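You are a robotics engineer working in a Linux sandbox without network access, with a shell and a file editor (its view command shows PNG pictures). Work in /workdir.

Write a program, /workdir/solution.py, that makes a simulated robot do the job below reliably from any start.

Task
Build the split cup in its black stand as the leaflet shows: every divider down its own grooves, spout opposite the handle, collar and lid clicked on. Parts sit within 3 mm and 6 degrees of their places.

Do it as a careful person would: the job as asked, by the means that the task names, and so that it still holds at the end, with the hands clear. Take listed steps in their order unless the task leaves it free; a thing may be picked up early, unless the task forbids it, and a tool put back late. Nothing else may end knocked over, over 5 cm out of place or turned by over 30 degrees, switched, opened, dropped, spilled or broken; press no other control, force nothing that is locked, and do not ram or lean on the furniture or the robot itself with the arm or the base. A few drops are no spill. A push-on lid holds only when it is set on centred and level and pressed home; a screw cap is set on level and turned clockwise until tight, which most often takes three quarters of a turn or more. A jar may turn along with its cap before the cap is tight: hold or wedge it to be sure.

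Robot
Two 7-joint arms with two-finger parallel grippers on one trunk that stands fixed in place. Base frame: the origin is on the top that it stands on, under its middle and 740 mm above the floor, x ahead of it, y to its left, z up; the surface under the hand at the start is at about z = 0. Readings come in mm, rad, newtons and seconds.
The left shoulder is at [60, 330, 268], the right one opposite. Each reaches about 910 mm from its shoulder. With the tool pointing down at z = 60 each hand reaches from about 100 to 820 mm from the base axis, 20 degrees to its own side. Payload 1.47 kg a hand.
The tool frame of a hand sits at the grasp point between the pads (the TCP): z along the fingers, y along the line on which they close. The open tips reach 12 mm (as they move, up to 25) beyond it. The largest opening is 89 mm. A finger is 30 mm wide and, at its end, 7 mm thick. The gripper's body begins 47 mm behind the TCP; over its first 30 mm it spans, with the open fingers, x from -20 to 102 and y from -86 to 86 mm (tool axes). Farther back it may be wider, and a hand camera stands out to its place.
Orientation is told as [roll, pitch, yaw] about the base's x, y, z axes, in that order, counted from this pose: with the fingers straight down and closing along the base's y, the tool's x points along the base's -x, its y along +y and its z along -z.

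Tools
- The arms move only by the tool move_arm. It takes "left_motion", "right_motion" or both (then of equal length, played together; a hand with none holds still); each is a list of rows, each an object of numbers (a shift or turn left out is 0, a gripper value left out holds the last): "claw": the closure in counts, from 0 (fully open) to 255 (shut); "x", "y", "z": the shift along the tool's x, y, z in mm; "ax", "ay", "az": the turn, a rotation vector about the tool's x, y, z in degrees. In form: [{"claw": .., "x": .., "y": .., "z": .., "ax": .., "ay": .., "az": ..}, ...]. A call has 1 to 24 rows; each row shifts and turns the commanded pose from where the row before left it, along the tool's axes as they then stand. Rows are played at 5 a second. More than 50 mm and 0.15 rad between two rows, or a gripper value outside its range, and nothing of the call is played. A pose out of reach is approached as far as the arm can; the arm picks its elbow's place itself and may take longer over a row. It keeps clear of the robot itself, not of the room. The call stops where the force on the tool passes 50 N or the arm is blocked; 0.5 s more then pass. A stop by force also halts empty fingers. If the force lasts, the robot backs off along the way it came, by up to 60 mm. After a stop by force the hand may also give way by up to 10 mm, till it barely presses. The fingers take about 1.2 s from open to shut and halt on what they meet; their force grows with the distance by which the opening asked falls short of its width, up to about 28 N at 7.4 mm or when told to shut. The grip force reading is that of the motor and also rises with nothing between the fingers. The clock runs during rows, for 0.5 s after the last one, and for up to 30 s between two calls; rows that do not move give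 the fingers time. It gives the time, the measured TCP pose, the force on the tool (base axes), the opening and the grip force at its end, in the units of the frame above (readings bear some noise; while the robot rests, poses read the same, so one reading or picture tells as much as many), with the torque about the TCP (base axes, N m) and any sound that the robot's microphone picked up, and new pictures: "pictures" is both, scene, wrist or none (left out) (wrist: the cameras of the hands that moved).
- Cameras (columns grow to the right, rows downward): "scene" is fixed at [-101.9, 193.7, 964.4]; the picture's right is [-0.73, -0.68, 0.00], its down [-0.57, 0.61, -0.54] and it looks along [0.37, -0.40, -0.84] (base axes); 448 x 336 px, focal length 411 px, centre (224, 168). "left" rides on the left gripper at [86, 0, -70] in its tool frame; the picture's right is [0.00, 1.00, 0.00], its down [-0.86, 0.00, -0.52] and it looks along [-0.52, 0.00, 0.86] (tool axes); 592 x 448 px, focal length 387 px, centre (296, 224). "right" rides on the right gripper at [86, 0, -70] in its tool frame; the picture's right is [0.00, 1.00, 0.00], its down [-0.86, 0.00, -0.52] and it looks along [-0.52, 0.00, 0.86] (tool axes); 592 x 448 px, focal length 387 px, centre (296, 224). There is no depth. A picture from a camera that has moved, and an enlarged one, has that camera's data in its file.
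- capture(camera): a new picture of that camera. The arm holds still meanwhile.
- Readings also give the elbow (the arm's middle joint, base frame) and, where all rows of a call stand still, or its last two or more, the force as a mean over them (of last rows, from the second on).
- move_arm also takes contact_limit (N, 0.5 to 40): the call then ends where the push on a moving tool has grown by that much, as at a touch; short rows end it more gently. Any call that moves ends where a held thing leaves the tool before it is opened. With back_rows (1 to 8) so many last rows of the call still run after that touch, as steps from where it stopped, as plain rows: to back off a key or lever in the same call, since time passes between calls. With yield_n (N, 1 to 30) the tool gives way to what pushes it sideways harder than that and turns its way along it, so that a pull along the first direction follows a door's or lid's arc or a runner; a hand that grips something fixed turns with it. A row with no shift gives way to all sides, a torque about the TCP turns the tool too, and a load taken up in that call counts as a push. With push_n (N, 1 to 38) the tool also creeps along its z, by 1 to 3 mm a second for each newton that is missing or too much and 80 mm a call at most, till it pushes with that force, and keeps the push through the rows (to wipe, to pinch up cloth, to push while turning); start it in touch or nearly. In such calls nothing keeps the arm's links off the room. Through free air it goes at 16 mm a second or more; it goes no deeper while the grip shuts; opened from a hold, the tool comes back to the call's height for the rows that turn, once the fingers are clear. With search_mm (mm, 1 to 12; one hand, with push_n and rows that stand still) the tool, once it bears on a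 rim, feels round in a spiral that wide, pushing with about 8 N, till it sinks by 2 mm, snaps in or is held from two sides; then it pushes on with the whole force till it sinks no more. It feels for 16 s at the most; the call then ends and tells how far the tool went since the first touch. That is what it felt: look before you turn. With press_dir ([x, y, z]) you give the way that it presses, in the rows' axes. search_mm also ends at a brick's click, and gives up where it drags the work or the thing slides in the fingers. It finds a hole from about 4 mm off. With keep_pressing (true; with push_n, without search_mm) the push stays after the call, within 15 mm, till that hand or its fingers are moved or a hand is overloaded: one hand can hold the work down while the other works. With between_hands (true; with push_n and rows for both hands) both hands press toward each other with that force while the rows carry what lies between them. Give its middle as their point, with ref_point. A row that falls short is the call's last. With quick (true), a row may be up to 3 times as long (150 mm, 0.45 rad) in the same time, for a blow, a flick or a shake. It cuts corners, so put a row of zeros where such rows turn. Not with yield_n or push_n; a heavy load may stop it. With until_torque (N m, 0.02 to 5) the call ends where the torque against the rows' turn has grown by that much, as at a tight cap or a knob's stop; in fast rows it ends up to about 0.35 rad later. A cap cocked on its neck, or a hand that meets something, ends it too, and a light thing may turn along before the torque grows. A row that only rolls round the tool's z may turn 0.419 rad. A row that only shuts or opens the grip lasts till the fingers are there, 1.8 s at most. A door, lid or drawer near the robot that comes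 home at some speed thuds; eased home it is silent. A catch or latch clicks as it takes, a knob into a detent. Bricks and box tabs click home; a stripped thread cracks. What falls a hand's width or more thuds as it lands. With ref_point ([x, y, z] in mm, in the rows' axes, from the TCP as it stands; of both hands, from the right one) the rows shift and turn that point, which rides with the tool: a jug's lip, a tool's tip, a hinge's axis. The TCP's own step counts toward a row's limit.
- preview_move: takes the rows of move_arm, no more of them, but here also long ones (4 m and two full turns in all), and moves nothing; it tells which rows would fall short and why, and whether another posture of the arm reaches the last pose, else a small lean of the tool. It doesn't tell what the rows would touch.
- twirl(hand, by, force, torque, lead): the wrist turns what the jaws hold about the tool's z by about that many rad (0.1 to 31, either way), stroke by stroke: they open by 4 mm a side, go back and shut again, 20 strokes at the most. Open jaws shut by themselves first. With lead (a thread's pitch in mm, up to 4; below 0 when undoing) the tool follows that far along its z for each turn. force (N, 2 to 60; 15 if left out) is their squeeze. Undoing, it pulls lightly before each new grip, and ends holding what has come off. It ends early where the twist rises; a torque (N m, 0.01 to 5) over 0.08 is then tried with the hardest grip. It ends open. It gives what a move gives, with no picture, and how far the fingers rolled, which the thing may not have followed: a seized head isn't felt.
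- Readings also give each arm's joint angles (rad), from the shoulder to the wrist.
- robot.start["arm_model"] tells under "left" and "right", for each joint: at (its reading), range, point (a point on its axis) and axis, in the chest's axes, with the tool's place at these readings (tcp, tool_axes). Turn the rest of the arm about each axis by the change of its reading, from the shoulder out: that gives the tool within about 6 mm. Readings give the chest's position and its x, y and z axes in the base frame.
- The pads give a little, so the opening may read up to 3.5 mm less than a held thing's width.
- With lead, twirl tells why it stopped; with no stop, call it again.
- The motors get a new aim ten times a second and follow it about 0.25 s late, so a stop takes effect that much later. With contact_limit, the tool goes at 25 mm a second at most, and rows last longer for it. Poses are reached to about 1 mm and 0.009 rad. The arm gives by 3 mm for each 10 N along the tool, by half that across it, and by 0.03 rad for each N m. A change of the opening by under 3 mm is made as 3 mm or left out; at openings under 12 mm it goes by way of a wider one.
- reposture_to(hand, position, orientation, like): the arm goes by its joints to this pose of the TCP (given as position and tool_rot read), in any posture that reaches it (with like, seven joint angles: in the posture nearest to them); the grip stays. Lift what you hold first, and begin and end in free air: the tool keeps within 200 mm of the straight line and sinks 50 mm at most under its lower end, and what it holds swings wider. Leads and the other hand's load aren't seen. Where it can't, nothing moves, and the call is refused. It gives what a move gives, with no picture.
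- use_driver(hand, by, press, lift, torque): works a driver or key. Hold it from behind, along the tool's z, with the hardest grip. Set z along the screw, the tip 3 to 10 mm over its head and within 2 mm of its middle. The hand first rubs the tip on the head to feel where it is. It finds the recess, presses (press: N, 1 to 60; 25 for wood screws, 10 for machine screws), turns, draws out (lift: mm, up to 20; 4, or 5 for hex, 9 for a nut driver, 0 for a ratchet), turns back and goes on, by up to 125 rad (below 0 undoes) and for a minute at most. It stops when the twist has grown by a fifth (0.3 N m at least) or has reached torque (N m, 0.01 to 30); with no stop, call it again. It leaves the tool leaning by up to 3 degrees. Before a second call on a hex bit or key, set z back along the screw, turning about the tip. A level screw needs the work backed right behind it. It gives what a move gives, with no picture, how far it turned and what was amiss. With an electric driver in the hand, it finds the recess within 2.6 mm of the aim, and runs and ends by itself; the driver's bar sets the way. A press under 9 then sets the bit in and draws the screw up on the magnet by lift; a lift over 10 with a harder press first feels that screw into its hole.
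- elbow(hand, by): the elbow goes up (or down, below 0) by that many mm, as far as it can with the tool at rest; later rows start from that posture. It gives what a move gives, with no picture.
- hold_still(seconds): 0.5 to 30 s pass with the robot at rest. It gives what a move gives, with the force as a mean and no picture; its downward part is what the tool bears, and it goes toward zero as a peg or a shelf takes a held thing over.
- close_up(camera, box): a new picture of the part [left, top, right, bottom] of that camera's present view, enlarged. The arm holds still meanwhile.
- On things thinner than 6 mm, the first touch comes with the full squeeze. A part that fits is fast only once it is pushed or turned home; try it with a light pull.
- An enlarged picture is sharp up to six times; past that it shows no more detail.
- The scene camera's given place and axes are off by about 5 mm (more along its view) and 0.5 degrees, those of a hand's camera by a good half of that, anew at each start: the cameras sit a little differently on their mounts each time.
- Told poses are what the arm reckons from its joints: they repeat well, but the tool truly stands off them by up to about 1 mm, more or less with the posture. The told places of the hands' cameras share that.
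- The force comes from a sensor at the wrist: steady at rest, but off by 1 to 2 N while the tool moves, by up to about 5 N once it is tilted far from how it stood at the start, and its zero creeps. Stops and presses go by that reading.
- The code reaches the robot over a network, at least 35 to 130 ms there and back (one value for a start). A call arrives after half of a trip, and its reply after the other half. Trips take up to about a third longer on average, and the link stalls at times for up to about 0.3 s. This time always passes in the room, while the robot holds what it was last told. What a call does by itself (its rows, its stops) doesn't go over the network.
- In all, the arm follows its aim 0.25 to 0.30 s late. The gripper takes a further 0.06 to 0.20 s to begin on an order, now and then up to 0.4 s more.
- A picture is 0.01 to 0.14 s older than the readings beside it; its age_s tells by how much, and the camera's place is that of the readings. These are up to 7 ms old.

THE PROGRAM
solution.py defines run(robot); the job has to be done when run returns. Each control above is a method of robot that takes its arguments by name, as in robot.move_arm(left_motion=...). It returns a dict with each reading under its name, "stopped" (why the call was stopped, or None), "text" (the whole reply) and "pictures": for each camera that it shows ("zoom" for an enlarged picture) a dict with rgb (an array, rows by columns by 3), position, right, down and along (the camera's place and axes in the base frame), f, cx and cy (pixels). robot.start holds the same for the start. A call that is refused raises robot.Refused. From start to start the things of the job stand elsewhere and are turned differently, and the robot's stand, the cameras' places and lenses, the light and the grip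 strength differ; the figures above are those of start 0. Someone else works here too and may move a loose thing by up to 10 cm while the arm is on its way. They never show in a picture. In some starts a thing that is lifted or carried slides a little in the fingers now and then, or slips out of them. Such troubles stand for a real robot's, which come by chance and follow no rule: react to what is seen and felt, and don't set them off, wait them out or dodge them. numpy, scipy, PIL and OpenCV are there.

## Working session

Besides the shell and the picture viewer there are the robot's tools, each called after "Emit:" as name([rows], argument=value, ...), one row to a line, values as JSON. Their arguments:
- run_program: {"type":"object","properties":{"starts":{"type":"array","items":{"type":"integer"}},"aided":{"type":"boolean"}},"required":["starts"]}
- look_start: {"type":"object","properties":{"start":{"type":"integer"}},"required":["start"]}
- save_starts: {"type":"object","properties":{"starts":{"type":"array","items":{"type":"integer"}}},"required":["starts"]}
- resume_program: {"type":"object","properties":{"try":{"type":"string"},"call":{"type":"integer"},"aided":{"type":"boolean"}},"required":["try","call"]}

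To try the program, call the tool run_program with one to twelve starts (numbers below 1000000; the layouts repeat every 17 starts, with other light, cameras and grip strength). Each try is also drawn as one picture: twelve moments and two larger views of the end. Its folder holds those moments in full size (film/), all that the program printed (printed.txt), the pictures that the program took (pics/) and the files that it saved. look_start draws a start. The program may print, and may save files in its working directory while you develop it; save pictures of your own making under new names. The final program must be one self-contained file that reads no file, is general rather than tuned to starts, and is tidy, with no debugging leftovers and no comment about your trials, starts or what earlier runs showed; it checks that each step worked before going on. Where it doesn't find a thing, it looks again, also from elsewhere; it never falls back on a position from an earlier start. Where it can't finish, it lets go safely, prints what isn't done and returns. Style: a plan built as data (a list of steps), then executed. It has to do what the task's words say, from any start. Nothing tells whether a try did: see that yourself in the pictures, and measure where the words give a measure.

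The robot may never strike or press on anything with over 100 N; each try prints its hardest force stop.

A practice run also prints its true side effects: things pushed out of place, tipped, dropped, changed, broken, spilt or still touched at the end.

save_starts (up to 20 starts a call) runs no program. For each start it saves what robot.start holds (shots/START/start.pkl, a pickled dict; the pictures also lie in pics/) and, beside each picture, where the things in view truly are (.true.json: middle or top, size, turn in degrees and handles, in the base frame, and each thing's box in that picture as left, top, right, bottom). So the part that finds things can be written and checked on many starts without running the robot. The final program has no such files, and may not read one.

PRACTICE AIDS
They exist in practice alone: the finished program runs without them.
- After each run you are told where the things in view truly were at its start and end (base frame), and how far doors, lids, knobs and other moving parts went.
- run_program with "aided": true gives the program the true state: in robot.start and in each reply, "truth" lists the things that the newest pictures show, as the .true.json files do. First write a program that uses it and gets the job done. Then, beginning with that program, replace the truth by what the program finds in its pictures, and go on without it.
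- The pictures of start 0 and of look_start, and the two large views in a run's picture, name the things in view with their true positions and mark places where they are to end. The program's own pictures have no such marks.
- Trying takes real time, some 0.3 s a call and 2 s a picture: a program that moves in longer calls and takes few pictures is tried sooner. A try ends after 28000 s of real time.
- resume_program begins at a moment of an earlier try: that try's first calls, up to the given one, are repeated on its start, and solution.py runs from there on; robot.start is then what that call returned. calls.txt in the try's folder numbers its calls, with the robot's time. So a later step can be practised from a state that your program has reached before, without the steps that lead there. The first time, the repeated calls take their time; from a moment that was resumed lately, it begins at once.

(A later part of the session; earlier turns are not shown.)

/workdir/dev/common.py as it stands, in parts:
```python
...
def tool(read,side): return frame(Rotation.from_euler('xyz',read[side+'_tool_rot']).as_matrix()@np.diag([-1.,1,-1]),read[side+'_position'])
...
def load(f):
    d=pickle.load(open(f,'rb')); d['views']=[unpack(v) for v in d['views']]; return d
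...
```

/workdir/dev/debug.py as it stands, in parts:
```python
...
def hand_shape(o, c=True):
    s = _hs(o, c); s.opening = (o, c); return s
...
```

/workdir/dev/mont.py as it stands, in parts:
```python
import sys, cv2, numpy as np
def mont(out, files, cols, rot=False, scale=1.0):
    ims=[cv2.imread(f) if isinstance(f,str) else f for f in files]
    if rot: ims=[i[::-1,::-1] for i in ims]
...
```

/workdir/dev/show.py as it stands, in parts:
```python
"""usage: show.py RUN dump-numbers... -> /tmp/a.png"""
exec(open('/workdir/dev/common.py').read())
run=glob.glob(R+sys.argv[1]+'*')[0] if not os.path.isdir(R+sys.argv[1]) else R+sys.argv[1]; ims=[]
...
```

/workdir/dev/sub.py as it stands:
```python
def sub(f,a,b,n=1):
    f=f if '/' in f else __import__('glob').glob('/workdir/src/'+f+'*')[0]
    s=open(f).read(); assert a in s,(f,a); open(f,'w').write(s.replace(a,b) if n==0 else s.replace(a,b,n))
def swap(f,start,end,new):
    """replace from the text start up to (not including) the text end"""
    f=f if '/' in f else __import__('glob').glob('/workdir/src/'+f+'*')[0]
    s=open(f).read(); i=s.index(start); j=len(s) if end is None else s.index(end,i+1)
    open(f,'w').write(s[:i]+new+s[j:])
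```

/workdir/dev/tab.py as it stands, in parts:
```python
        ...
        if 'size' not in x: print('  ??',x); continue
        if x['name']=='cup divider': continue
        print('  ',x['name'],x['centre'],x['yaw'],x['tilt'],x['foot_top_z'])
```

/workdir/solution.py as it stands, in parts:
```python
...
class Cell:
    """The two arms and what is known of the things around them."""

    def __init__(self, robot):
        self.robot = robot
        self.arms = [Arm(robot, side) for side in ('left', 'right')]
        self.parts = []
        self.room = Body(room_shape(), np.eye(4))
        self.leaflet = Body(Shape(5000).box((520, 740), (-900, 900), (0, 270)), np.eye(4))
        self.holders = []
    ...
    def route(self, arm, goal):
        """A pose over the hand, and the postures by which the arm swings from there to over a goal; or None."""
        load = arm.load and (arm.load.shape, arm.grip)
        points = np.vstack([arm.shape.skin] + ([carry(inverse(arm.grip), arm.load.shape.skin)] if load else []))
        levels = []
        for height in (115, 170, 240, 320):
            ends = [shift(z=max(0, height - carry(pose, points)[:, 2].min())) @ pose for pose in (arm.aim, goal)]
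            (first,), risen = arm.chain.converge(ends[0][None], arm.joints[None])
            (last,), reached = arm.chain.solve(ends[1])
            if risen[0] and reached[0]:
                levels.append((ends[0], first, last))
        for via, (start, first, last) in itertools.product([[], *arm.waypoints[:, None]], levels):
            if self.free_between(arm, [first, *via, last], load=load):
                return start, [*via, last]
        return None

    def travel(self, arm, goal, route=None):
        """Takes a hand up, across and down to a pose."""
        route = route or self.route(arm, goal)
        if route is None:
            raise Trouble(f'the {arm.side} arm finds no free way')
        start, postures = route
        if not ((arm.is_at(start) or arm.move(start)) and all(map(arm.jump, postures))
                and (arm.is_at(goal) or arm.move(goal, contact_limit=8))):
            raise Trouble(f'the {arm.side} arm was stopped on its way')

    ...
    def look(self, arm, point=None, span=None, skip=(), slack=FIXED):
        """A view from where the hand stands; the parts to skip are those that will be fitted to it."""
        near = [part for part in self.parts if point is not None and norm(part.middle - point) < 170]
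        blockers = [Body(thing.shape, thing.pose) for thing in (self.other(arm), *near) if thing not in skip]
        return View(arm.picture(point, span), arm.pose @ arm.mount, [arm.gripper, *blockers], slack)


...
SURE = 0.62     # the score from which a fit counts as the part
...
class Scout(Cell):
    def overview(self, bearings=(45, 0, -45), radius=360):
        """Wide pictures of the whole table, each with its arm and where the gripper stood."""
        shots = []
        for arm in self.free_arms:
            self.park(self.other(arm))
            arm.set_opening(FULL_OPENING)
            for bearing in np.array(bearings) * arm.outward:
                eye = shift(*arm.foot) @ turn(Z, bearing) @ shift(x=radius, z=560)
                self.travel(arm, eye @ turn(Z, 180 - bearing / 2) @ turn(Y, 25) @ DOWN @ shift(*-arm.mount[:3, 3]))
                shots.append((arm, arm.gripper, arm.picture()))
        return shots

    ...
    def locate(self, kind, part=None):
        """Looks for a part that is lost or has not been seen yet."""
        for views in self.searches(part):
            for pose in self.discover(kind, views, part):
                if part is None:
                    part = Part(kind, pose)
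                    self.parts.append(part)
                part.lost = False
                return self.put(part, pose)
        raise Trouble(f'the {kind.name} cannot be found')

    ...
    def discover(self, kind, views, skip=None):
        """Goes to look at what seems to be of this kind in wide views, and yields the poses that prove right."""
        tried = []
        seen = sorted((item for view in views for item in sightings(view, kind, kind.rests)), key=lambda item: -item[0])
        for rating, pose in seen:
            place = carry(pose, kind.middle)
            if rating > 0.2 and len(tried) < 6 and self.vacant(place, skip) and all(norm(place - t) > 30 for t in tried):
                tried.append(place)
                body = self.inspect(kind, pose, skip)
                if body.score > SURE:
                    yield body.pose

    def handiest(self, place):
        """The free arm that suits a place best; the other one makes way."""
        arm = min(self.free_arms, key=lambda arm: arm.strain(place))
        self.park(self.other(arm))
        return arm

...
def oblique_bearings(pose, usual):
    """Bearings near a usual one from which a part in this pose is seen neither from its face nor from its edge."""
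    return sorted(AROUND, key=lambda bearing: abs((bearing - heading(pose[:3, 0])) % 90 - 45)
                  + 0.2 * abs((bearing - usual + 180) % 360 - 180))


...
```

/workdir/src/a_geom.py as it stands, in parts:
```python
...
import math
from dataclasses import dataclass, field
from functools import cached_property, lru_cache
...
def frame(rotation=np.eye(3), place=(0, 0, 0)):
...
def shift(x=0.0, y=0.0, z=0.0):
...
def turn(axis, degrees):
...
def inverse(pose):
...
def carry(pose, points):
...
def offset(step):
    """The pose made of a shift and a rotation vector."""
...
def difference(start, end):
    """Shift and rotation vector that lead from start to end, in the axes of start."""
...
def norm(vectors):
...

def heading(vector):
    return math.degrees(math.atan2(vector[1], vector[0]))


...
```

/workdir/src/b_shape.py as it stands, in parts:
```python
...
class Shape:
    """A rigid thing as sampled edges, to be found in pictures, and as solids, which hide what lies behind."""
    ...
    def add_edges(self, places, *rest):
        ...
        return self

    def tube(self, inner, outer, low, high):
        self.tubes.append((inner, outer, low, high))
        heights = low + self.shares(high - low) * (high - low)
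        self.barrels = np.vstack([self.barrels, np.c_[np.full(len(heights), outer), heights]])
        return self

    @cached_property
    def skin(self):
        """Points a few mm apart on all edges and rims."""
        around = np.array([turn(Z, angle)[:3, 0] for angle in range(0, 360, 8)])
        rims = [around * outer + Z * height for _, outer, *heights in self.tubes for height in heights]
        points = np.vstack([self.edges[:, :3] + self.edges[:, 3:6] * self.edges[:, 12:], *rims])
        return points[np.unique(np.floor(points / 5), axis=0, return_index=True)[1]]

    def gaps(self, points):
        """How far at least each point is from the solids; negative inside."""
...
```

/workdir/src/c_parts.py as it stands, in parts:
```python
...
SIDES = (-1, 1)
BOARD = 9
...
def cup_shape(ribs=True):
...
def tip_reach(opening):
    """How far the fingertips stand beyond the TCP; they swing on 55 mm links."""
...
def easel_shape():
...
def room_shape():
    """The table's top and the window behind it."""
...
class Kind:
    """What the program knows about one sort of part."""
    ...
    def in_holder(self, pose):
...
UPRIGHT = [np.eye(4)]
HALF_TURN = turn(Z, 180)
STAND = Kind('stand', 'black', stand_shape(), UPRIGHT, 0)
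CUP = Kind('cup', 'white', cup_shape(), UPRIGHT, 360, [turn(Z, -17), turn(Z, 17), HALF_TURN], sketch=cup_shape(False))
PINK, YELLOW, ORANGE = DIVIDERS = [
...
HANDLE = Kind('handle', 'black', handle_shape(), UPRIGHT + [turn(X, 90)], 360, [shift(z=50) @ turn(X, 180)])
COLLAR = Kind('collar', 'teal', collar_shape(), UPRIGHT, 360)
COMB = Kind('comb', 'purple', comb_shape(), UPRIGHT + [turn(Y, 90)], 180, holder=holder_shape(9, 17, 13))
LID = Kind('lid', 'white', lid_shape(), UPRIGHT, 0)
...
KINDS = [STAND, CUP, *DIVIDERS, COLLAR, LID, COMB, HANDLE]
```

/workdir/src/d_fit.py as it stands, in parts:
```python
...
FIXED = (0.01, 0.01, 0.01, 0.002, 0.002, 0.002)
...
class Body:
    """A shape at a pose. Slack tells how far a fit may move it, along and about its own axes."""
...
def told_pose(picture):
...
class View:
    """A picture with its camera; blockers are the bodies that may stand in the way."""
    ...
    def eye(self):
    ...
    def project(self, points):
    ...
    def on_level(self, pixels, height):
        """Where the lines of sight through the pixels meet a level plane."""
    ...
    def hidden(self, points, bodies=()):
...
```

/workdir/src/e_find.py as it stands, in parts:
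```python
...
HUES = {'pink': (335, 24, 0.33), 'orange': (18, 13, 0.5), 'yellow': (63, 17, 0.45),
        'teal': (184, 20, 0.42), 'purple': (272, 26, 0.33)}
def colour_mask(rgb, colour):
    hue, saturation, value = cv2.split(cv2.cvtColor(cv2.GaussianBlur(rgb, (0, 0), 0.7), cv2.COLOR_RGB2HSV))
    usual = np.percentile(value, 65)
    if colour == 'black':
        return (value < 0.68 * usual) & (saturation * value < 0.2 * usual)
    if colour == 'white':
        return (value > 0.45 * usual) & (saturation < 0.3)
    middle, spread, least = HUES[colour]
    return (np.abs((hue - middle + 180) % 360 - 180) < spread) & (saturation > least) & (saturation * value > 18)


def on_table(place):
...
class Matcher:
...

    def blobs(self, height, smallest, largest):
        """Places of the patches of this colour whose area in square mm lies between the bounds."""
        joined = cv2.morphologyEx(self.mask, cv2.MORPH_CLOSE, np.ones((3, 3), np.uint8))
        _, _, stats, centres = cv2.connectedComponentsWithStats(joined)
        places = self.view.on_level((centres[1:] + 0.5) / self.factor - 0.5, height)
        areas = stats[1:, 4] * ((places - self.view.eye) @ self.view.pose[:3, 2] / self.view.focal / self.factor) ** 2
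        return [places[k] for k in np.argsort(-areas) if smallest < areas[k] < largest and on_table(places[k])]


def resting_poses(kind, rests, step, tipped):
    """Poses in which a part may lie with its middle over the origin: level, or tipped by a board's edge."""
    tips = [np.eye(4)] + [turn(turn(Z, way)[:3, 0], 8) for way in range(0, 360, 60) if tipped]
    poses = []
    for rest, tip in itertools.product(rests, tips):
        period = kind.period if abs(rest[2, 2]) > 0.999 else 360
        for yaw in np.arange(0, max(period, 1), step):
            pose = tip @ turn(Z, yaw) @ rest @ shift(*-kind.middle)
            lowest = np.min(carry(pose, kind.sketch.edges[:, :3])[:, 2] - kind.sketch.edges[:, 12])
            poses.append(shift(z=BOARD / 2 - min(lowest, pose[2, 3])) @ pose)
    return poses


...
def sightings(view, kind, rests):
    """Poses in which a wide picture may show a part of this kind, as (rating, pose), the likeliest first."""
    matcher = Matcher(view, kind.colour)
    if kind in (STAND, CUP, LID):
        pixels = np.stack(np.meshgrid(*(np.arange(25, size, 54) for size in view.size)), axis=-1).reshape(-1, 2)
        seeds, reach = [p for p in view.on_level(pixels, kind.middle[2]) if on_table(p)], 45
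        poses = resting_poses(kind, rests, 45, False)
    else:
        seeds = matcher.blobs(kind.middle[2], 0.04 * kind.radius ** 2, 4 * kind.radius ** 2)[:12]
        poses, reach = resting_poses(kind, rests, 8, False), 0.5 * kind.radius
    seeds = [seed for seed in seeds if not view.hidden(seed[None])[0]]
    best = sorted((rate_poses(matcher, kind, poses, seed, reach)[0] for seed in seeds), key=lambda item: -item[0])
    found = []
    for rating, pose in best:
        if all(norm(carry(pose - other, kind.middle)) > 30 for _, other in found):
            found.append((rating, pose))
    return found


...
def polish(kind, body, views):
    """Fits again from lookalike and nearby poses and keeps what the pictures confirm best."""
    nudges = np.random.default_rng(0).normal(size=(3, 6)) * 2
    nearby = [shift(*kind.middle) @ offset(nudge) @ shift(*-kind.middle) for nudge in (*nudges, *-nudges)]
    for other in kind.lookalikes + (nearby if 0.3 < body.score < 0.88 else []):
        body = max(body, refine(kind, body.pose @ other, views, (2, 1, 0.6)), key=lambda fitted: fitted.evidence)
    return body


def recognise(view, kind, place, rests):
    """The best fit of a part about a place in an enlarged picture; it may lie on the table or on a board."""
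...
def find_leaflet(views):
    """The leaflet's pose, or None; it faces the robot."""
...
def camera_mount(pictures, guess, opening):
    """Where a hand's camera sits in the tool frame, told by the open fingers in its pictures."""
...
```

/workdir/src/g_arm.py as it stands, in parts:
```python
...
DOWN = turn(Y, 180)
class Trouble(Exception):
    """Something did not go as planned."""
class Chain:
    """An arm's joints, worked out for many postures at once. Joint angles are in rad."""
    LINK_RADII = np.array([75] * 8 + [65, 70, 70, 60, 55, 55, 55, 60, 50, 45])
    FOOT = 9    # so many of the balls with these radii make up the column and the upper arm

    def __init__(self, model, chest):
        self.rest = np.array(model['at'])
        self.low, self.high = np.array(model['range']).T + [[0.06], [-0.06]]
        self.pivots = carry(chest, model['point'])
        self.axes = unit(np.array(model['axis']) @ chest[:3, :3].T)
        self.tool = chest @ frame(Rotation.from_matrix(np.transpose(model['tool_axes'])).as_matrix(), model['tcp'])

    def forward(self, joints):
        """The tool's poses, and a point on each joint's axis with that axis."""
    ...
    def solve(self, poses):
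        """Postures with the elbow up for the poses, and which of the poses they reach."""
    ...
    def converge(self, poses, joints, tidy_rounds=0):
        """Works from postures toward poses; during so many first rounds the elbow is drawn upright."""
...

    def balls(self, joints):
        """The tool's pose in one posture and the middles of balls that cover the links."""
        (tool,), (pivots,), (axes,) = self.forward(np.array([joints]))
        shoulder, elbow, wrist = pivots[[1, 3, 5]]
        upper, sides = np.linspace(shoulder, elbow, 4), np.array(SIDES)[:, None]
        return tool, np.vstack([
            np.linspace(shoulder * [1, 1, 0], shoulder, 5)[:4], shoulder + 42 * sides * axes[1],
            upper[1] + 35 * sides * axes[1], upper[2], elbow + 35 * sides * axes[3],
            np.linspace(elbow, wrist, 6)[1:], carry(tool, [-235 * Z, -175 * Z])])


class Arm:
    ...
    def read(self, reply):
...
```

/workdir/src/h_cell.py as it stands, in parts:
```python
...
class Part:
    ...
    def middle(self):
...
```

```bash
cd /workdir && cat > /tmp/e.py <<'E'
exec(open('/workdir/dev/sub.py').read())
swap('e_',"    def blobs(self","def resting_poses",'''    def blobs(self, height, radius):
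        """Places where the colour stands out from its surroundings in a patch of about this radius, clearest first."""
        view, mask = self.view, self.mask.astype(np.float32)
        spread = 0.5 * radius * view.focal * self.factor / view.eye[2]
        contrast = cv2.GaussianBlur(mask, (0, 0), spread) - cv2.GaussianBlur(mask, (0, 0), 2 * spread)
        highest = cv2.dilate(contrast, np.ones((2 * int(spread) + 1,) * 2, np.uint8))
        peaks = (contrast == highest) & (contrast > 0.005)
        pixels = np.argwhere(peaks)[np.argsort(-contrast[peaks]), ::-1]
        return view.on_level((pixels + 0.5) / self.factor - 0.5, height)


''')
swap('e_',"    if kind in (STAND, CUP, LID):","    best = sorted","""    if kind in (STAND, CUP, LID):
        pixels = np.stack(np.meshgrid(*(np.arange(25, size, 54) for size in view.size)), axis=-1).reshape(-1, 2)
        seeds, most, step, reach = view.on_level(pixels, kind.middle[2]), None, 45, 45
    else:
        seeds, most, step, reach = matcher.blobs(kind.middle[2], kind.radius), 15, 8, 0.6 * kind.radius
    poses = resting_poses(kind, rests, step, False)
    seeds = [seed for seed in seeds[~view.hidden(seeds)] if on_table(seed)][:most]
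""")
sub('c_',"[turn(Z, -17), turn(Z, 17), HALF_TURN], sketch=cup_shape(False))","[turn(Z, yaw) for yaw in (-7, 7, -16, 16, 180)],\n           sketch=cup_shape(False))")
sub('e_',"""    for other in kind.lookalikes + (nearby if 0.3 < body.score < 0.88 else []):
""","""    for other in kind.lookalikes + (nearby + kind.lookalikes if 0.3 < body.score < 0.85 else []):
""")
E
python3 /tmp/e.py; cat > /tmp/t.py <<'E'
exec(open('/workdir/dev/common.py').read())
for f in sorted(glob.glob(R+'01[05]_*/d*rec_cup.pkl')+glob.glob(R+'009_*/d*rec_cup.pkl')):
    d=load(f); t=[x for x in d['truth'] or [] if x['name']=='split cup']
    if not t or norm(np.array(t[0]['centre'])-d['place'])>30: continue
    t0=time.time(); b=recognise(d['views'][0],CUP,d['place'],CUP.rests)
    print(f[14:30],round(b.score,2),round(heading(b.pose[:3,0])-t[0]['yaw']),round(time.time()-t0),end=' | ')
E
cat > /tmp/t2.py <<'E'
exec(open('/workdir/dev/common.py').read())
N={'handle':'cup handle','comb':'spout comb','collar':'spout collar','divider':'cup divider'}
for f in sorted(glob.glob(R+'015_*/d001_wide.pkl')+glob.glob(R+'009_start1[12]/d001_wide.pkl')+glob.glob(R+'009_start2/d001_wide.pkl')):
    d=load(f); T=[]
    for g in sorted(glob.glob(os.path.dirname(f)+'/d0*rec*.pkl')): T+=pickle.load(open(g,'rb'))['truth'] or []
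    lf=find_leaflet(d['views']); t0=time.time(); line=f[14:26]
    for v in d['views']: v.blockers.append(Body(easel_shape(),lf))
    for k in (*DIVIDERS,COLLAR,COMB,HANDLE):
        seen=sorted((i for v in d['views'] for i in sightings(v,k,k.rests)),key=lambda i:-i[0]); tried=[]; o=''
        for r,p in seen:
            c=carry(p,k.middle)
            if all(norm(c-t)>30 for t in tried) and len(tried)<k.count+1:
                tried.append(c); o+=f" {r:.2f}"+('+' if any(x['name']==N[k.name.split()[-1]] and norm(np.array(x['centre'])-c)<20 for x in T) else '-')
        line+=' '+k.name[:3]+o.replace('0.','')
    print(line,round(time.time()-t0),flush=True)
E
python3 /tmp/t.py > /tmp/o1 & python3 /tmp/t2.py; wait; cat /tmp/o1
```

```text
009_start11/ pin 75+ 67+ 26- yel 75+ 68+ ora 69+ 66+ 30- col 72+ 26- com 72+ han 74+ 50- 13
015_start0/d pin 76+ 63+ 24- yel 74+ 71+ ora 69+ 68+ 25- col 66+ com 70+ han 76+ 50- 14
015_start1/d pin 70+ 54+ 25- yel 74+ 63+ ora 64+ 63+ 56+ col 68+ 21- com 67+ han 81+ 52- 11
015_start4/d pin 74+ 70+ 24- yel 78+ 74+ 54- ora 70+ 68+ 42- col 72+ 20- com 66+ han 70+ 48- 11
015_start5/d pin 77+ 66+ 24- yel 73+ 72+ ora 69+ 67+ 41+ col 78+ com 74+ han 71+ 54- 12
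015_start6/d pin 65+ 62+ 25- yel 69+ 62+ 58- ora 72+ 68+ 61+ col 67+ 54- com 74+ han 78+ 51- 13
015_start7/d pin 77+ 65+ 36- yel 67+ 65+ 33- ora 68+ 67+ 48- col 75+ 54- com 65+ 30- han 75+ 57- 13
015_start8/d pin 76+ 57+ 23- yel 79+ 71+ ora 72+ 67+ 41+ col 71+ com 74+ han 72+ 47- 11
009_start1/d008_ 0.87 0 5 | 009_start11/d003 0.9 0 3 | 009_start7/d003_ 0.86 0 3 | 015_start0/d003_ 0.91 0 5 | 015_start1/d003_ 0.87 0 3 | 015_start4/d003_ 0.9 1 5 | 015_start4/d019_ 0.9 0 5 | 015_start4/d025_ 0.89 0 3 | 015_start5/d003_ 0.88 0 4 | 015_start5/d020_ 0.87 0 4 | 015_start5/d026_ 0.89 0 3 | 015_start6/d003_ 0.89 0 3 | 015_start7/d003_ 0.82 0 4 | 015_start8/d003_ 0.9 0 2 | 
```

```bash
cd /workdir && cat > src/f_grasp.py <<'E'
# ---------------------------------------------------------------- ways to hold the parts

FULL_OPENING = 88.8
SWINGS = (0, -20, 20, -35, 35)


@dataclass(eq=False)
class Grasp:
    pose: np.ndarray        # of the tool in the part's frame
    width: float
    cost: float = 0
    shallow: bool = False   # the part is so thin that the fingertips have to feel for what it lies on

    @property
    def opening(self):
        return min(self.width + (10 if self.shallow else 20), FULL_OPENING)

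    @property
    def release(self):
        return min(self.width + 12, FULL_OPENING)


def pinches(point, approach, closing, depth, width, swings=SWINGS, cost=0):
    """Grasps in which the fingertips pass a point on the part's edge by some depth, the camera on either side."""
    grasps = []
    for swing, flip in itertools.product(swings, SIDES):
        axes = np.c_[np.cross(flip * closing, approach), flip * closing, approach]
        reach = (depth - 14 * abs(math.sin(math.radians(swing)))) / math.cos(math.radians(swing))
        pose = frame(axes, point) @ turn(Y, swing) @ shift(z=reach - tip_reach(width))
        grasps.append(Grasp(pose, width, cost + abs(swing), depth < 4))
    return grasps


def wall_pinches(radius, height, angles, depth, width, approach=-Z):
    return [grasp for angle in angles
            for grasp in pinches(spoke(angle) * radius + Z * height, approach, spoke(angle), depth, width)]


def side_pinches(radius, height, depth, width):
    """Grasps of a round part by its top and bottom."""
    return [grasp for angle in range(0, 360, 30)
            for grasp in pinches(spoke(angle) * radius + Z * height, -spoke(angle), Z, depth, width)]


def plate_grasps(face, half, height, depth):
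    """By the faces at one of the edges or, for a plate that lies flat, from edge to edge."""
    along, low = np.cross(face, Z), Z * max(2, height - 45)
    grasps = pinches(Z * height, -Z, face, depth, 3) + pinches(0 * Z, Z, face, depth, 3)
    for side in SIDES:
        grasps += pinches(Z * height + side * 0.4 * half * along, -Z, face, depth, 3, cost=30)
        grasps += pinches(low + side * half * along, -side * along, face, depth, 3)
        if 2 * half < FULL_OPENING - 6:
            grasps += pinches(low + 1.5 * side * face, -side * face, along, 2, 2 * half, SWINGS[:3], 20)
        for end in SIDES:
            point = Z * height / 2 + end * (half - 14) * along + 1.5 * side * face
            grasps += pinches(point, -side * face, Z, 2, height, SWINGS[:3], 30)
    return grasps


def handle_grasps():
    grasps = pinches((6, 0, 50), -Z, Y, 20, 14) + pinches((6, 0, 0), Z, Y, 20, 14)
    grasps += pinches((23, 0, 34), -X, Y, 16, 14, cost=30) + pinches((-23, 0, 10), X, Y, 22, 14)
    grasps += pinches((23, 0, 10), -X, Y, 18, 14, cost=40) + pinches((0, 0, 50), -Z, X, 11, 46)
    for side in SIDES:
        grasps += pinches((0, 7 * side, 9), -side * Y, X, 11, 46)
        grasps += pinches((-14, 7 * side, 25), -side * Y, Z, 11, 50)
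    return grasps


GRASPS = {
    CUP: wall_pinches(46, 80, [90], 24, 6) + wall_pinches(47.5, 80, [-90], 24, 9) + side_pinches(49, 40, 18, 80),
    HANDLE: handle_grasps(),
    COLLAR: wall_pinches(48.6, 29, range(-90, 91, 45), 16, 7.3) + wall_pinches(47.6, 0, range(-45, 91, 45), 16, 9.5, Z),
    COMB: plate_grasps(X, 15.4, 34, 11.5),
    LID: wall_pinches(0, 32, range(0, 180, 30), 18, 22) + side_pinches(52.4, 4.7, 20, 9.4),
    **{kind: plate_grasps(Y, kind.shape.edges[:, 0].max(), 75, 13) for kind in DIVIDERS},
}
E
cat > /tmp/e.py <<'E'
exec(open('/workdir/dev/sub.py').read())
sub('a_',"def heading(",'''def spoke(degrees):
    return turn(Z, degrees)[:3, 0]


def heading(''')
sub('a_',"from dataclasses import dataclass, field","from collections import Counter\nfrom dataclasses import dataclass, field")
sub('b_',"np.array([turn(Z, angle)[:3, 0] for angle","np.array([spoke(angle) for angle")
sub('b_',"    @cached_property\n",'''    def join(self, other, pose):
        """Takes in another shape; if that has round walls, they must share this one's axis."""
        rotation, place = pose[:3, :3], pose[:3, 3]
        places, *ways, rounding = np.split(other.edges, [3, 6, 9, 12], axis=1)
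        self.add_edges(carry(pose, places), *(way @ rotation.T for way in ways), rounding)
        normals = other.blocks[..., :3] @ rotation.T
        self.blocks = np.vstack([self.blocks, np.dstack([normals, other.blocks[..., 3] + normals @ place])])
        for inner, outer, low, high in other.tubes:
            self.tube(inner, outer, low + place[2], high + place[2])

    @cached_property
''')
sub('e_',"    middle, spread, least = HUES[colour]\n","    if colour == 'any':\n        return value >= 0\n    middle, spread, least = HUES[colour]\n")
sub('e_',"turn(turn(Z, way)[:3, 0], 8)","turn(spoke(way), 8)")
sub('e_',"    if kind in (STAND, CUP, LID):","    if kind.colour not in HUES and kind.radius > 50:")
sub('e_',"""            pose = tip @ turn(Z, yaw) @ rest @ shift(*-kind.middle)
""","""            pose = tip @ turn(Z, yaw) @ frame(rest[:3, :3]) @ shift(*-kind.middle)
""")
sub('e_',"shift(z=BOARD / 2 - min(lowest, pose[2, 3]))","shift(z=rest[2, 3] + BOARD / 2 - min(lowest, pose[2, 3]))")
swap('g_',"    LINK_RADII","    def __init__(self, model","""
""")
swap('g_',"    def balls(self",None,'''
class Stance:
    """An arm in a posture: balls that cover its links, and the bodies of its hand and of what that holds."""
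    RADII = np.array([75] * 8 + [65, 70, 70, 60, 55, 55, 55, 60, 50, 45, 55])
    FOOT = 9    # so many of the balls make up the column and the upper arm

    def __init__(self, arm, joints, opening=None, load=None, grip=None):
        (self.tool,), (pivots,), (axes,) = arm.chain.forward(np.array([joints]))
        shoulder, elbow, wrist = pivots[[1, 3, 5]]
        upper, sides = np.linspace(shoulder, elbow, 4), np.array(SIDES)[:, None]
        self.balls = np.vstack([
            np.linspace(shoulder * [1, 1, 0], shoulder, 5)[:4], shoulder + 42 * sides * axes[1],
            upper[1] + 35 * sides * axes[1], upper[2], elbow + 35 * sides * axes[3],
            np.linspace(elbow, wrist, 6)[1:], carry(self.tool, np.outer((-235, -175, -130), Z))])
        self.load = load or arm.load
        self.bodies = [Body(hand_shape(round(arm.opening if opening is None else opening)), self.tool)]
        if self.load:
            self.bodies.append(Body(self.load.shape, self.tool @ inverse((grip or arm.grip).pose)))


class Arm:
    """One arm with its gripper and camera. It knows what it holds (load), and how (grip)."""

    def __init__(self, robot, side):
        start = robot.start
        self.robot, self.side, self.other = robot, side, None
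        self.chain = Chain(start['arm_model'][side], frame(np.transpose(start['chest axes']), start['chest position']))
        self.foot = self.chain.pivots[0] * [1, 1, 0]
        self.outward = np.sign(self.foot[1])
        self.load = self.grip = None
        self.clicked = False
        self.read(start)
        self.aim = self.pose
        self.lens = View(start['pictures'][side], np.eye(4))
        self.mount = inverse(self.pose) @ told_pose(start['pictures'][side])
        self.park_pose = self.aloft(70, 410, 330)
        self.parked = Stance(self, self.chain.solve(self.park_pose)[0][0])
        waypoints, reached = self.chain.solve([self.aloft(bearing, *place) for bearing in range(30, -91, -30)
                                               for place in ((280, 300), (400, 450), (600, 350))])
        self.waypoints = waypoints[reached]

    def aloft(self, bearing, radius, height):
        return shift(*self.foot) @ turn(Z, bearing * self.outward) @ shift(x=radius, z=height) @ HALF_TURN @ DOWN

    def read(self, reply):
        side = self.side
        self.pose = frame(Rotation.from_euler('xyz', reply[f'{side}_tool_rot']).as_matrix()) @ DOWN
        self.pose[:3, 3] = reply[f'{side}_position']
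        self.joints, self.force = np.array(reply[f'{side}_joint angles']), np.array(reply[f'{side}_force'])
        self.opening = reply[f'{side}_width']
        self.clicked |= any(sound in str(reply.get('heard')) for sound in ('snap', 'click'))
        if self.load:
            self.load.pose = self.pose @ inverse(self.grip.pose)
            self.load.lost = self.opening < 0.4 * self.grip.width

    def send(self, control, **arguments):
        """Makes a call that moves the arm, and tells whether it ran to its end."""
        reply = control(**arguments)
        self.read(reply)
        self.other.read(reply)
        return not reply['stopped'] and not any('out of reach' in name for name in reply)

    def mind_loads(self):
        for arm in (self, self.other):
            if arm.load and arm.load.lost:
                name, arm.load = arm.load.kind.name, None
                raise Trouble(f'the {name} slipped out of the fingers')

    @property
    def stance(self):
        return Stance(self, self.joints)

    @property
    def gripper(self):
        """What the hand's own camera has before it."""
        return Body(hand_shape(round(self.opening), False), self.pose)

    def is_at(self, pose):
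        return norm(difference(self.aim, pose)) < 1

    def strain(self, place):
        """How unhandy a place is for this arm: far off, or close to its column."""
        distance = norm((place - self.foot)[:2])
        return distance + 8 * max(0, 220 - distance)

    def play(self, rows, **options):
        return self.send(self.robot.move_arm, **{f'{self.side}_motion': rows}, **options)

    def move(self, goal, pace=30.0, **options):
        """Goes straight to a pose at so many mm a row; tells whether it got there."""
        start, way = self.aim, difference(self.aim, goal)
        count = int(np.clip(math.ceil(max(norm(way[:3]) / pace, norm(way[3:]) / 6)), 1, 24))
        poses = [start @ offset(way * k / count) for k in range(count + 1)]
        names = 'x', 'y', 'z', 'ax', 'ay', 'az'
        there = self.play([dict(zip(names, difference(a, b).tolist())) for a, b in zip(poses, poses[1:])], **options)
        gone = difference(start, self.pose)[:3] @ way[:3] / (way[:3] @ way[:3] + 1e-9)
        self.aim = goal if there else start @ offset(way * np.clip(gone, 0, 1))
        if norm(difference(self.aim, self.pose)) > 6:
            self.aim = self.pose
        self.mind_loads()
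        return there

    def jump(self, joints):
        """Goes to a posture, in swings of at most 1.1 rad; tells whether it got there."""
        postures = np.linspace(self.joints, joints, 2 + int(np.abs(joints - self.joints)[:6].max() / 1.1))[1:]
        for pose, posture in zip(self.chain.forward(postures)[0], postures):
            angles = Rotation.from_matrix((pose @ DOWN)[:3, :3]).as_euler('xyz')
            there = self.send(self.robot.reposture_to, hand=self.side, position=pose[:3, 3].tolist(),
                              orientation=angles.tolist(), like=posture.tolist())
            self.aim = pose if there else self.pose
            self.mind_loads()
            if not there:
                return False
        return True

    def set_opening(self, opening):
        self.play([{'claw': float(np.clip(255 * (1 - opening / FULL_OPENING), 0, 255))}])

    def let_go(self, retreat):
        self.load = None
        self.set_opening(self.grip.release)
        self.move(self.aim @ shift(z=-retreat))

    def picture(self, point=None, span=None):
        """What the camera sees; with a point, enlarged so that it shows about span mm around it."""
        if point is None:
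            return self.robot.capture(camera=self.side)['pictures'][self.side]
        local, size = carry(inverse(self.pose @ self.mount), point), self.lens.size
        half = size / 2 * np.clip(span * self.lens.focal / max(local[2], 1) / size[1], 1 / 6, 0.98)
        middle = np.clip(self.lens.project(local), half, size - half)
        box = np.r_[middle - half, middle + half].tolist()
        return self.robot.close_up(camera=self.side, box=box)['pictures']['zoom']
''')
E
python3 /tmp/e.py
cat > src/h_cell.py <<'E'
# ---------------------------------------------------------------- moving about among the things

JOINT_STEPS = np.array([0.08] * 6 + [0.25])
MAST = np.vstack([(0, 0, 30), (30, 0, 100), np.linspace((-20, 0, 120), (-220, 0, 520), 8)])
MAST_RADIUS = 60
ARM_MARGIN = 25     # what the robot itself keeps between its arms


@dataclass(eq=False)
class Part:
    kind: Kind
    pose: np.ndarray
    base: 'Part' = None     # the part that it has been built into
    lost: bool = False      # the pose is only where it was seen last

    @property
    def shape(self):
        return self.kind.sketch

    @property
    def middle(self):
        return carry(self.pose, self.kind.middle)


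def gaps_to(body, points):
    return body.shape.gaps(carry(inverse(body.pose), points))


def skin_of(*bodies):
    return np.vstack([carry(body.pose, body.shape.skin) for body in bodies])


def gap_between(first, second):
    gap = gaps_to(second, skin_of(first)).min()
    return gap if gap > 40 else min(gap, gaps_to(first, skin_of(second)).min())


def hand_at(pose, opening):
    return Body(hand_shape(round(opening)), pose)


class Cell:
    """The two arms and what is known of the things around them."""

    def __init__(self, robot):
        self.arms = left, right = Arm(robot, 'left'), Arm(robot, 'right')
        left.other, right.other = right, left
        self.mishaps = Trouble, robot.Refused
        self.parts, self.holders = [], []
        self.room = Body(room_shape(), np.eye(4))
        self.leaflet = Body(Shape(5000).box((520, 740), (-900, 900), (0, 270)), np.eye(4))
        self.dice, self.variety = np.random.default_rng(0), 0

    @property
    def free_arms(self):
        return [arm for arm in self.arms if not arm.load]

    @property
    def built(self):
        return [part for part in self.parts if part.base or part.kind is STAND]

    def put(self, part, pose):
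        """Notes a part's new pose; what it is built together with goes along."""
        moved = pose @ inverse(part.pose)
        for member in self.built if part in self.built else [part]:
            member.pose, member.lost = moved @ member.pose, False

    def clearance(self, stance, other, skip=()):
        """The least gap between an arm and the things, the other arm and its own column."""
        radii, foot = Stance.RADII, Stance.FOOT
        links, link_radii = stance.balls[foot:], radii[foot:]
        fixed = np.vstack([other.balls, MAST, stance.balls[:foot]])
        gaps = [cdist(other.balls, links) - radii[:, None] - link_radii - ARM_MARGIN,
                cdist(MAST, links) - MAST_RADIUS - link_radii,
                cdist(skin_of(*stance.bodies), fixed) - np.r_[radii, [MAST_RADIUS] * len(MAST), radii[:foot]]]
        parts = [part for part in self.parts if not part.lost and part is not stance.load]
        for thing in (self.room, self.leaflet, other.bodies[0], *self.holders, *parts):
            if thing not in skip:
                gaps.append(gaps_to(thing, links) - link_radii)
                if gaps_to(thing, stance.tool[None, :3, 3])[0] < 180:
                    gaps += [gap_between(body, thing) for body in stance.bodies]
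        return min(map(np.min, gaps))

    def free_between(self, arm, postures, gap):
        other = arm.other.stance
        return all(self.clearance(Stance(arm, joints), other) > gap for a, b in zip(postures, postures[1:])
                   for joints in np.linspace(b, a, 2 + int(np.abs((b - a) / JOINT_STEPS).max()), endpoint=False))

    def route(self, arm, goal):
        """A pose over the hand, and the postures by which the arm swings from there to over a goal; or None."""
        stance, levels = arm.stance, []
        points = carry(inverse(stance.tool), skin_of(*stance.bodies))
        tight = min(3, self.clearance(stance, arm.other.stance)) - 2
        for height in (115, 170, 240, 320):
            start, end = (shift(z=max(0, height - carry(pose, points)[:, 2].min())) @ pose for pose in (arm.aim, goal))
            (last,), (reached,) = arm.chain.solve(end)
            (first, final), kept = arm.chain.converge(np.array([start, goal]), np.array([arm.joints, last]))
            if (reached and kept.all() and self.free_between(arm, [arm.joints, first], tight)
                    and self.free_between(arm, [last, final], 0)):
                levels.append((start, first, last))
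        for via, (start, first, last) in itertools.product([[], *arm.waypoints[:, None]], levels):
            if self.free_between(arm, [first, *via, last], 10):
                return start, [*via, last]
        return None

    def travel(self, arm, goal, route=None):
        """Takes a hand up, across and down to a pose."""
        route = route or self.route(arm, goal)
        if route is None:
            raise Trouble(f'the {arm.side} arm finds no free way')
        start, postures = route
        if not ((arm.is_at(start) or arm.move(start)) and all(map(arm.jump, postures))
                and (arm.is_at(goal) or arm.move(goal, contact_limit=8))):
            raise Trouble(f'the {arm.side} arm was stopped on its way')

    def park(self, arm):
        if not arm.is_at(arm.park_pose):
            route = self.route(arm, arm.park_pose)
            if route is None:
                self.travel(arm.other, arm.other.park_pose)
            self.travel(arm, arm.park_pose, route)

    def take_view(self, arm, spot, distance, bearings, elevations=(60, 48, 72), skip=(), avoid=()):
        """Brings a camera to look at the origin of the frame spot, if it can from the first of the directions."""
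        ways = list(itertools.product(enumerate(bearings), enumerate(elevations), (0, -35, 35), (1, 1.25)))
        poses = [spot @ turn(Z, bearing) @ turn(Y, -90 - elevation) @ turn(Z, roll - 90)
                 @ shift(z=-distance * far) @ inverse(arm.mount) for (_, bearing), (_, elevation), roll, far in ways]
        postures, reached = arm.chain.solve(poses)
        costs = ([2 * k / len(bearings) + m + abs(roll) / 30 + 5 * far for (k, _), (m, _), roll, far in ways]
                 + 0.3 * norm(postures - arm.joints) + self.dice.uniform(0, self.variety, len(ways)))
        others = arm.other.stance, *avoid
        for k in sorted(np.flatnonzero(reached), key=costs.item):
            stance = Stance(arm, postures[k], FULL_OPENING)
            if (all(self.clearance(stance, other) > 15 for other in others)
                    and self.in_sight(spot[:3, 3], (stance.tool @ arm.mount)[:3, 3], (stance, others[0]), skip)
                    and (route := self.route(arm, poses[k]))):
                with contextlib.suppress(arm.robot.Refused):
                    self.travel(arm, poses[k], route)
                    if arm.opening < 80:
                        arm.set_opening(FULL_OPENING)
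                    return
        raise Trouble(f'the {arm.side} camera cannot get a view')

    def in_sight(self, point, eye, stances, skip):
        line = np.linspace(point, eye, 30)
        parts = [part for part in self.parts if not part.lost and part not in skip and norm(part.middle - point) > 45]
        return (all((cdist(line, stance.balls) > Stance.RADII + 5).all() for stance in stances)
                and all(gaps_to(thing, line).min() > 2 for thing in (self.leaflet, *parts)))

    def look(self, arm, point=None, span=None, skip=(), slack=FIXED):
        """A view from where the hand stands; the parts to skip are those that will be fitted to it."""
        near = [Body(part.shape, part.pose) for part in self.parts
                if point is not None and not part.lost and part not in skip and norm(part.middle - point) < 170]
        blockers = arm.gripper, hand_at(arm.other.pose, arm.other.opening), self.leaflet, *near
        return View(arm.picture(point, span), arm.pose @ arm.mount, blockers, slack)
E
cat > src/i_scout.py <<'E'
# ---------------------------------------------------------------- finding the parts on the table

def oblique_bearings(pose, usual):
    """Bearings near a usual one from which a part in this pose is seen neither from its face nor from its edge."""
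    return sorted(range(0, 360, 20), key=lambda bearing: abs((bearing - heading(pose[:3, 0])) % 90 - 45)
                  + 0.2 * abs((bearing - usual + 180) % 360 - 180))


class Scout(Cell):
    """Knows how to find things."""

    def overview(self, bearings=(45, 0, -45), radius=360):
        """Wide pictures of the whole table, each with its arm and where the gripper stood."""
        shots = []
        for arm, bearing in itertools.product(self.free_arms, bearings):
            eye = arm.aloft(bearing, radius, 560) @ turn(Z, bearing * arm.outward / 2) @ turn(Y, 25)
            with contextlib.suppress(*self.mishaps):
                self.park(arm.other)
                self.travel(arm, eye @ shift(*-arm.mount[:3, 3]))
                arm.set_opening(FULL_OPENING)
                shots.append((arm, arm.gripper, arm.picture()))
        return shots

    def views_of(self, shots):
        return [View(picture, gripper.pose @ arm.mount, [gripper, self.leaflet]) for arm, gripper, picture in shots]

    def survey(self):
        """Finds how the cameras sit on the hands, then the leaflet and the parts."""
        shots = self.overview()
        for arm, own in itertools.groupby(shots, key=lambda shot: shot[0]):
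            mount, score = camera_mount([picture for _, _, picture in own], arm.mount, FULL_OPENING)
            if score > SURE:
                arm.mount = mount
        leaflet = find_leaflet(self.views_of(shots))
        if leaflet is not None:
            self.leaflet = Body(easel_shape(), leaflet)
        views = self.views_of(shots)
        for kind in KINDS:
            for pose in itertools.islice(self.discover(kind, views), kind.count):
                self.parts.append(Part(kind, pose))

    def handiest(self, place):
        """The free arm that suits a place best; the other one makes way."""
        arm = min(self.free_arms, key=lambda arm: arm.strain(place) + self.dice.uniform(0, 100 * self.variety))
        self.park(arm.other)
        return arm

    def taken(self, kind, place, reach):
        """Whether a known part of this colour is at a place."""
        return any(part.kind.colour == kind.colour and not part.lost
                   and norm(place - part.middle) < reach * part.kind.radius for part in self.parts)

    def discover(self, kind, views, fallen=False):
        """Goes to look at what seems to be of this kind in wide views, and yields the poses that prove right."""
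        rests = kind.rests + [ON_CUP @ rest for rest in kind.rests if fallen]
        seen = sorted((item for view in views for item in sightings(view, kind, rests)), key=lambda item: -item[0])
        tried = []
        for rating, pose in seen:
            place = carry(pose, kind.middle)
            if rating < 0.2 or len(tried) > 4:
                return
            if not self.taken(kind, place, 0.6) and all(norm(place - other) > 30 for other in tried):
                tried.append(place)
                with contextlib.suppress(*self.mishaps):
                    body = self.inspect(kind, pose, fallen)
                    if body.score > SURE and not self.taken(kind, carry(body.pose, kind.middle), 0.2):
                        if kind.in_holder(body.pose):
                            self.holders.append(Body(kind.holder, body.pose))
                        yield body.pose

    def inspect(self, kind, pose, fallen):
        place = carry(pose, kind.middle)
        arm = self.handiest(place)
        self.take_view(arm, shift(*place), 300, oblique_bearings(pose, heading(place - arm.foot)))
        return recognise(self.look(arm, place, 2 * kind.radius + 50), kind, place, fallen)

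    def searches(self, place):
        """Ever wider views: of a place, if one is given, then of the whole table, then of that from elsewhere."""
        for turned in () if place is None else (0, 150):
            with contextlib.suppress(*self.mishaps):
                arm = self.handiest(place)
                bearings = heading(place - arm.foot) + turned + np.array([0, 40, -40, 80, -80])
                self.take_view(arm, shift(*place[:2]), 450, bearings, (78, 62), self.parts)
                yield [self.look(arm)]
        yield self.views_of(self.overview())
        yield self.views_of(self.overview((70, 20, -25, -70), 300))

    def locate(self, kind, place=None, fallen=False):
        for views in self.searches(place):
            for pose in self.discover(kind, views, fallen):
                return pose
        raise Trouble(f'the {kind.name} cannot be found')

    def loose_part(self, kind):
        """A part of this kind that is not built in yet; it is looked for if its place isn't known."""
        part = next((part for part in self.parts if part.kind is kind and not part.base), None)
        if part is None:
            part = Part(kind, self.locate(kind))
            self.parts.append(part)
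        elif part.lost:
            self.put(part, self.locate(kind, part.middle, fallen=kind is not STAND))
        return part

    def built_part(self, kind):
        """The stand or a part that is built into it. If they have been moved, they are looked for as a whole."""
        if len(self.built) > 1 and any(part.lost for part in self.built):
            stand = next(part for part in self.built if part.kind is STAND)
            shape, sketch = Shape(3), Shape(4)
            for part in self.built:
                shape.join(part.kind.shape, inverse(stand.pose) @ part.pose)
                sketch.join(part.kind.sketch, inverse(stand.pose) @ part.pose)
                part.lost = True
            whole = Kind('stand', 'any', shape, UPRIGHT, 360, CUP.lookalikes, sketch=sketch)
            self.put(stand, self.locate(whole, stand.middle))
        self.loose_part(STAND)
        return next(part for part in self.built if part.kind is kind)
E
```

```text
(no output)
```

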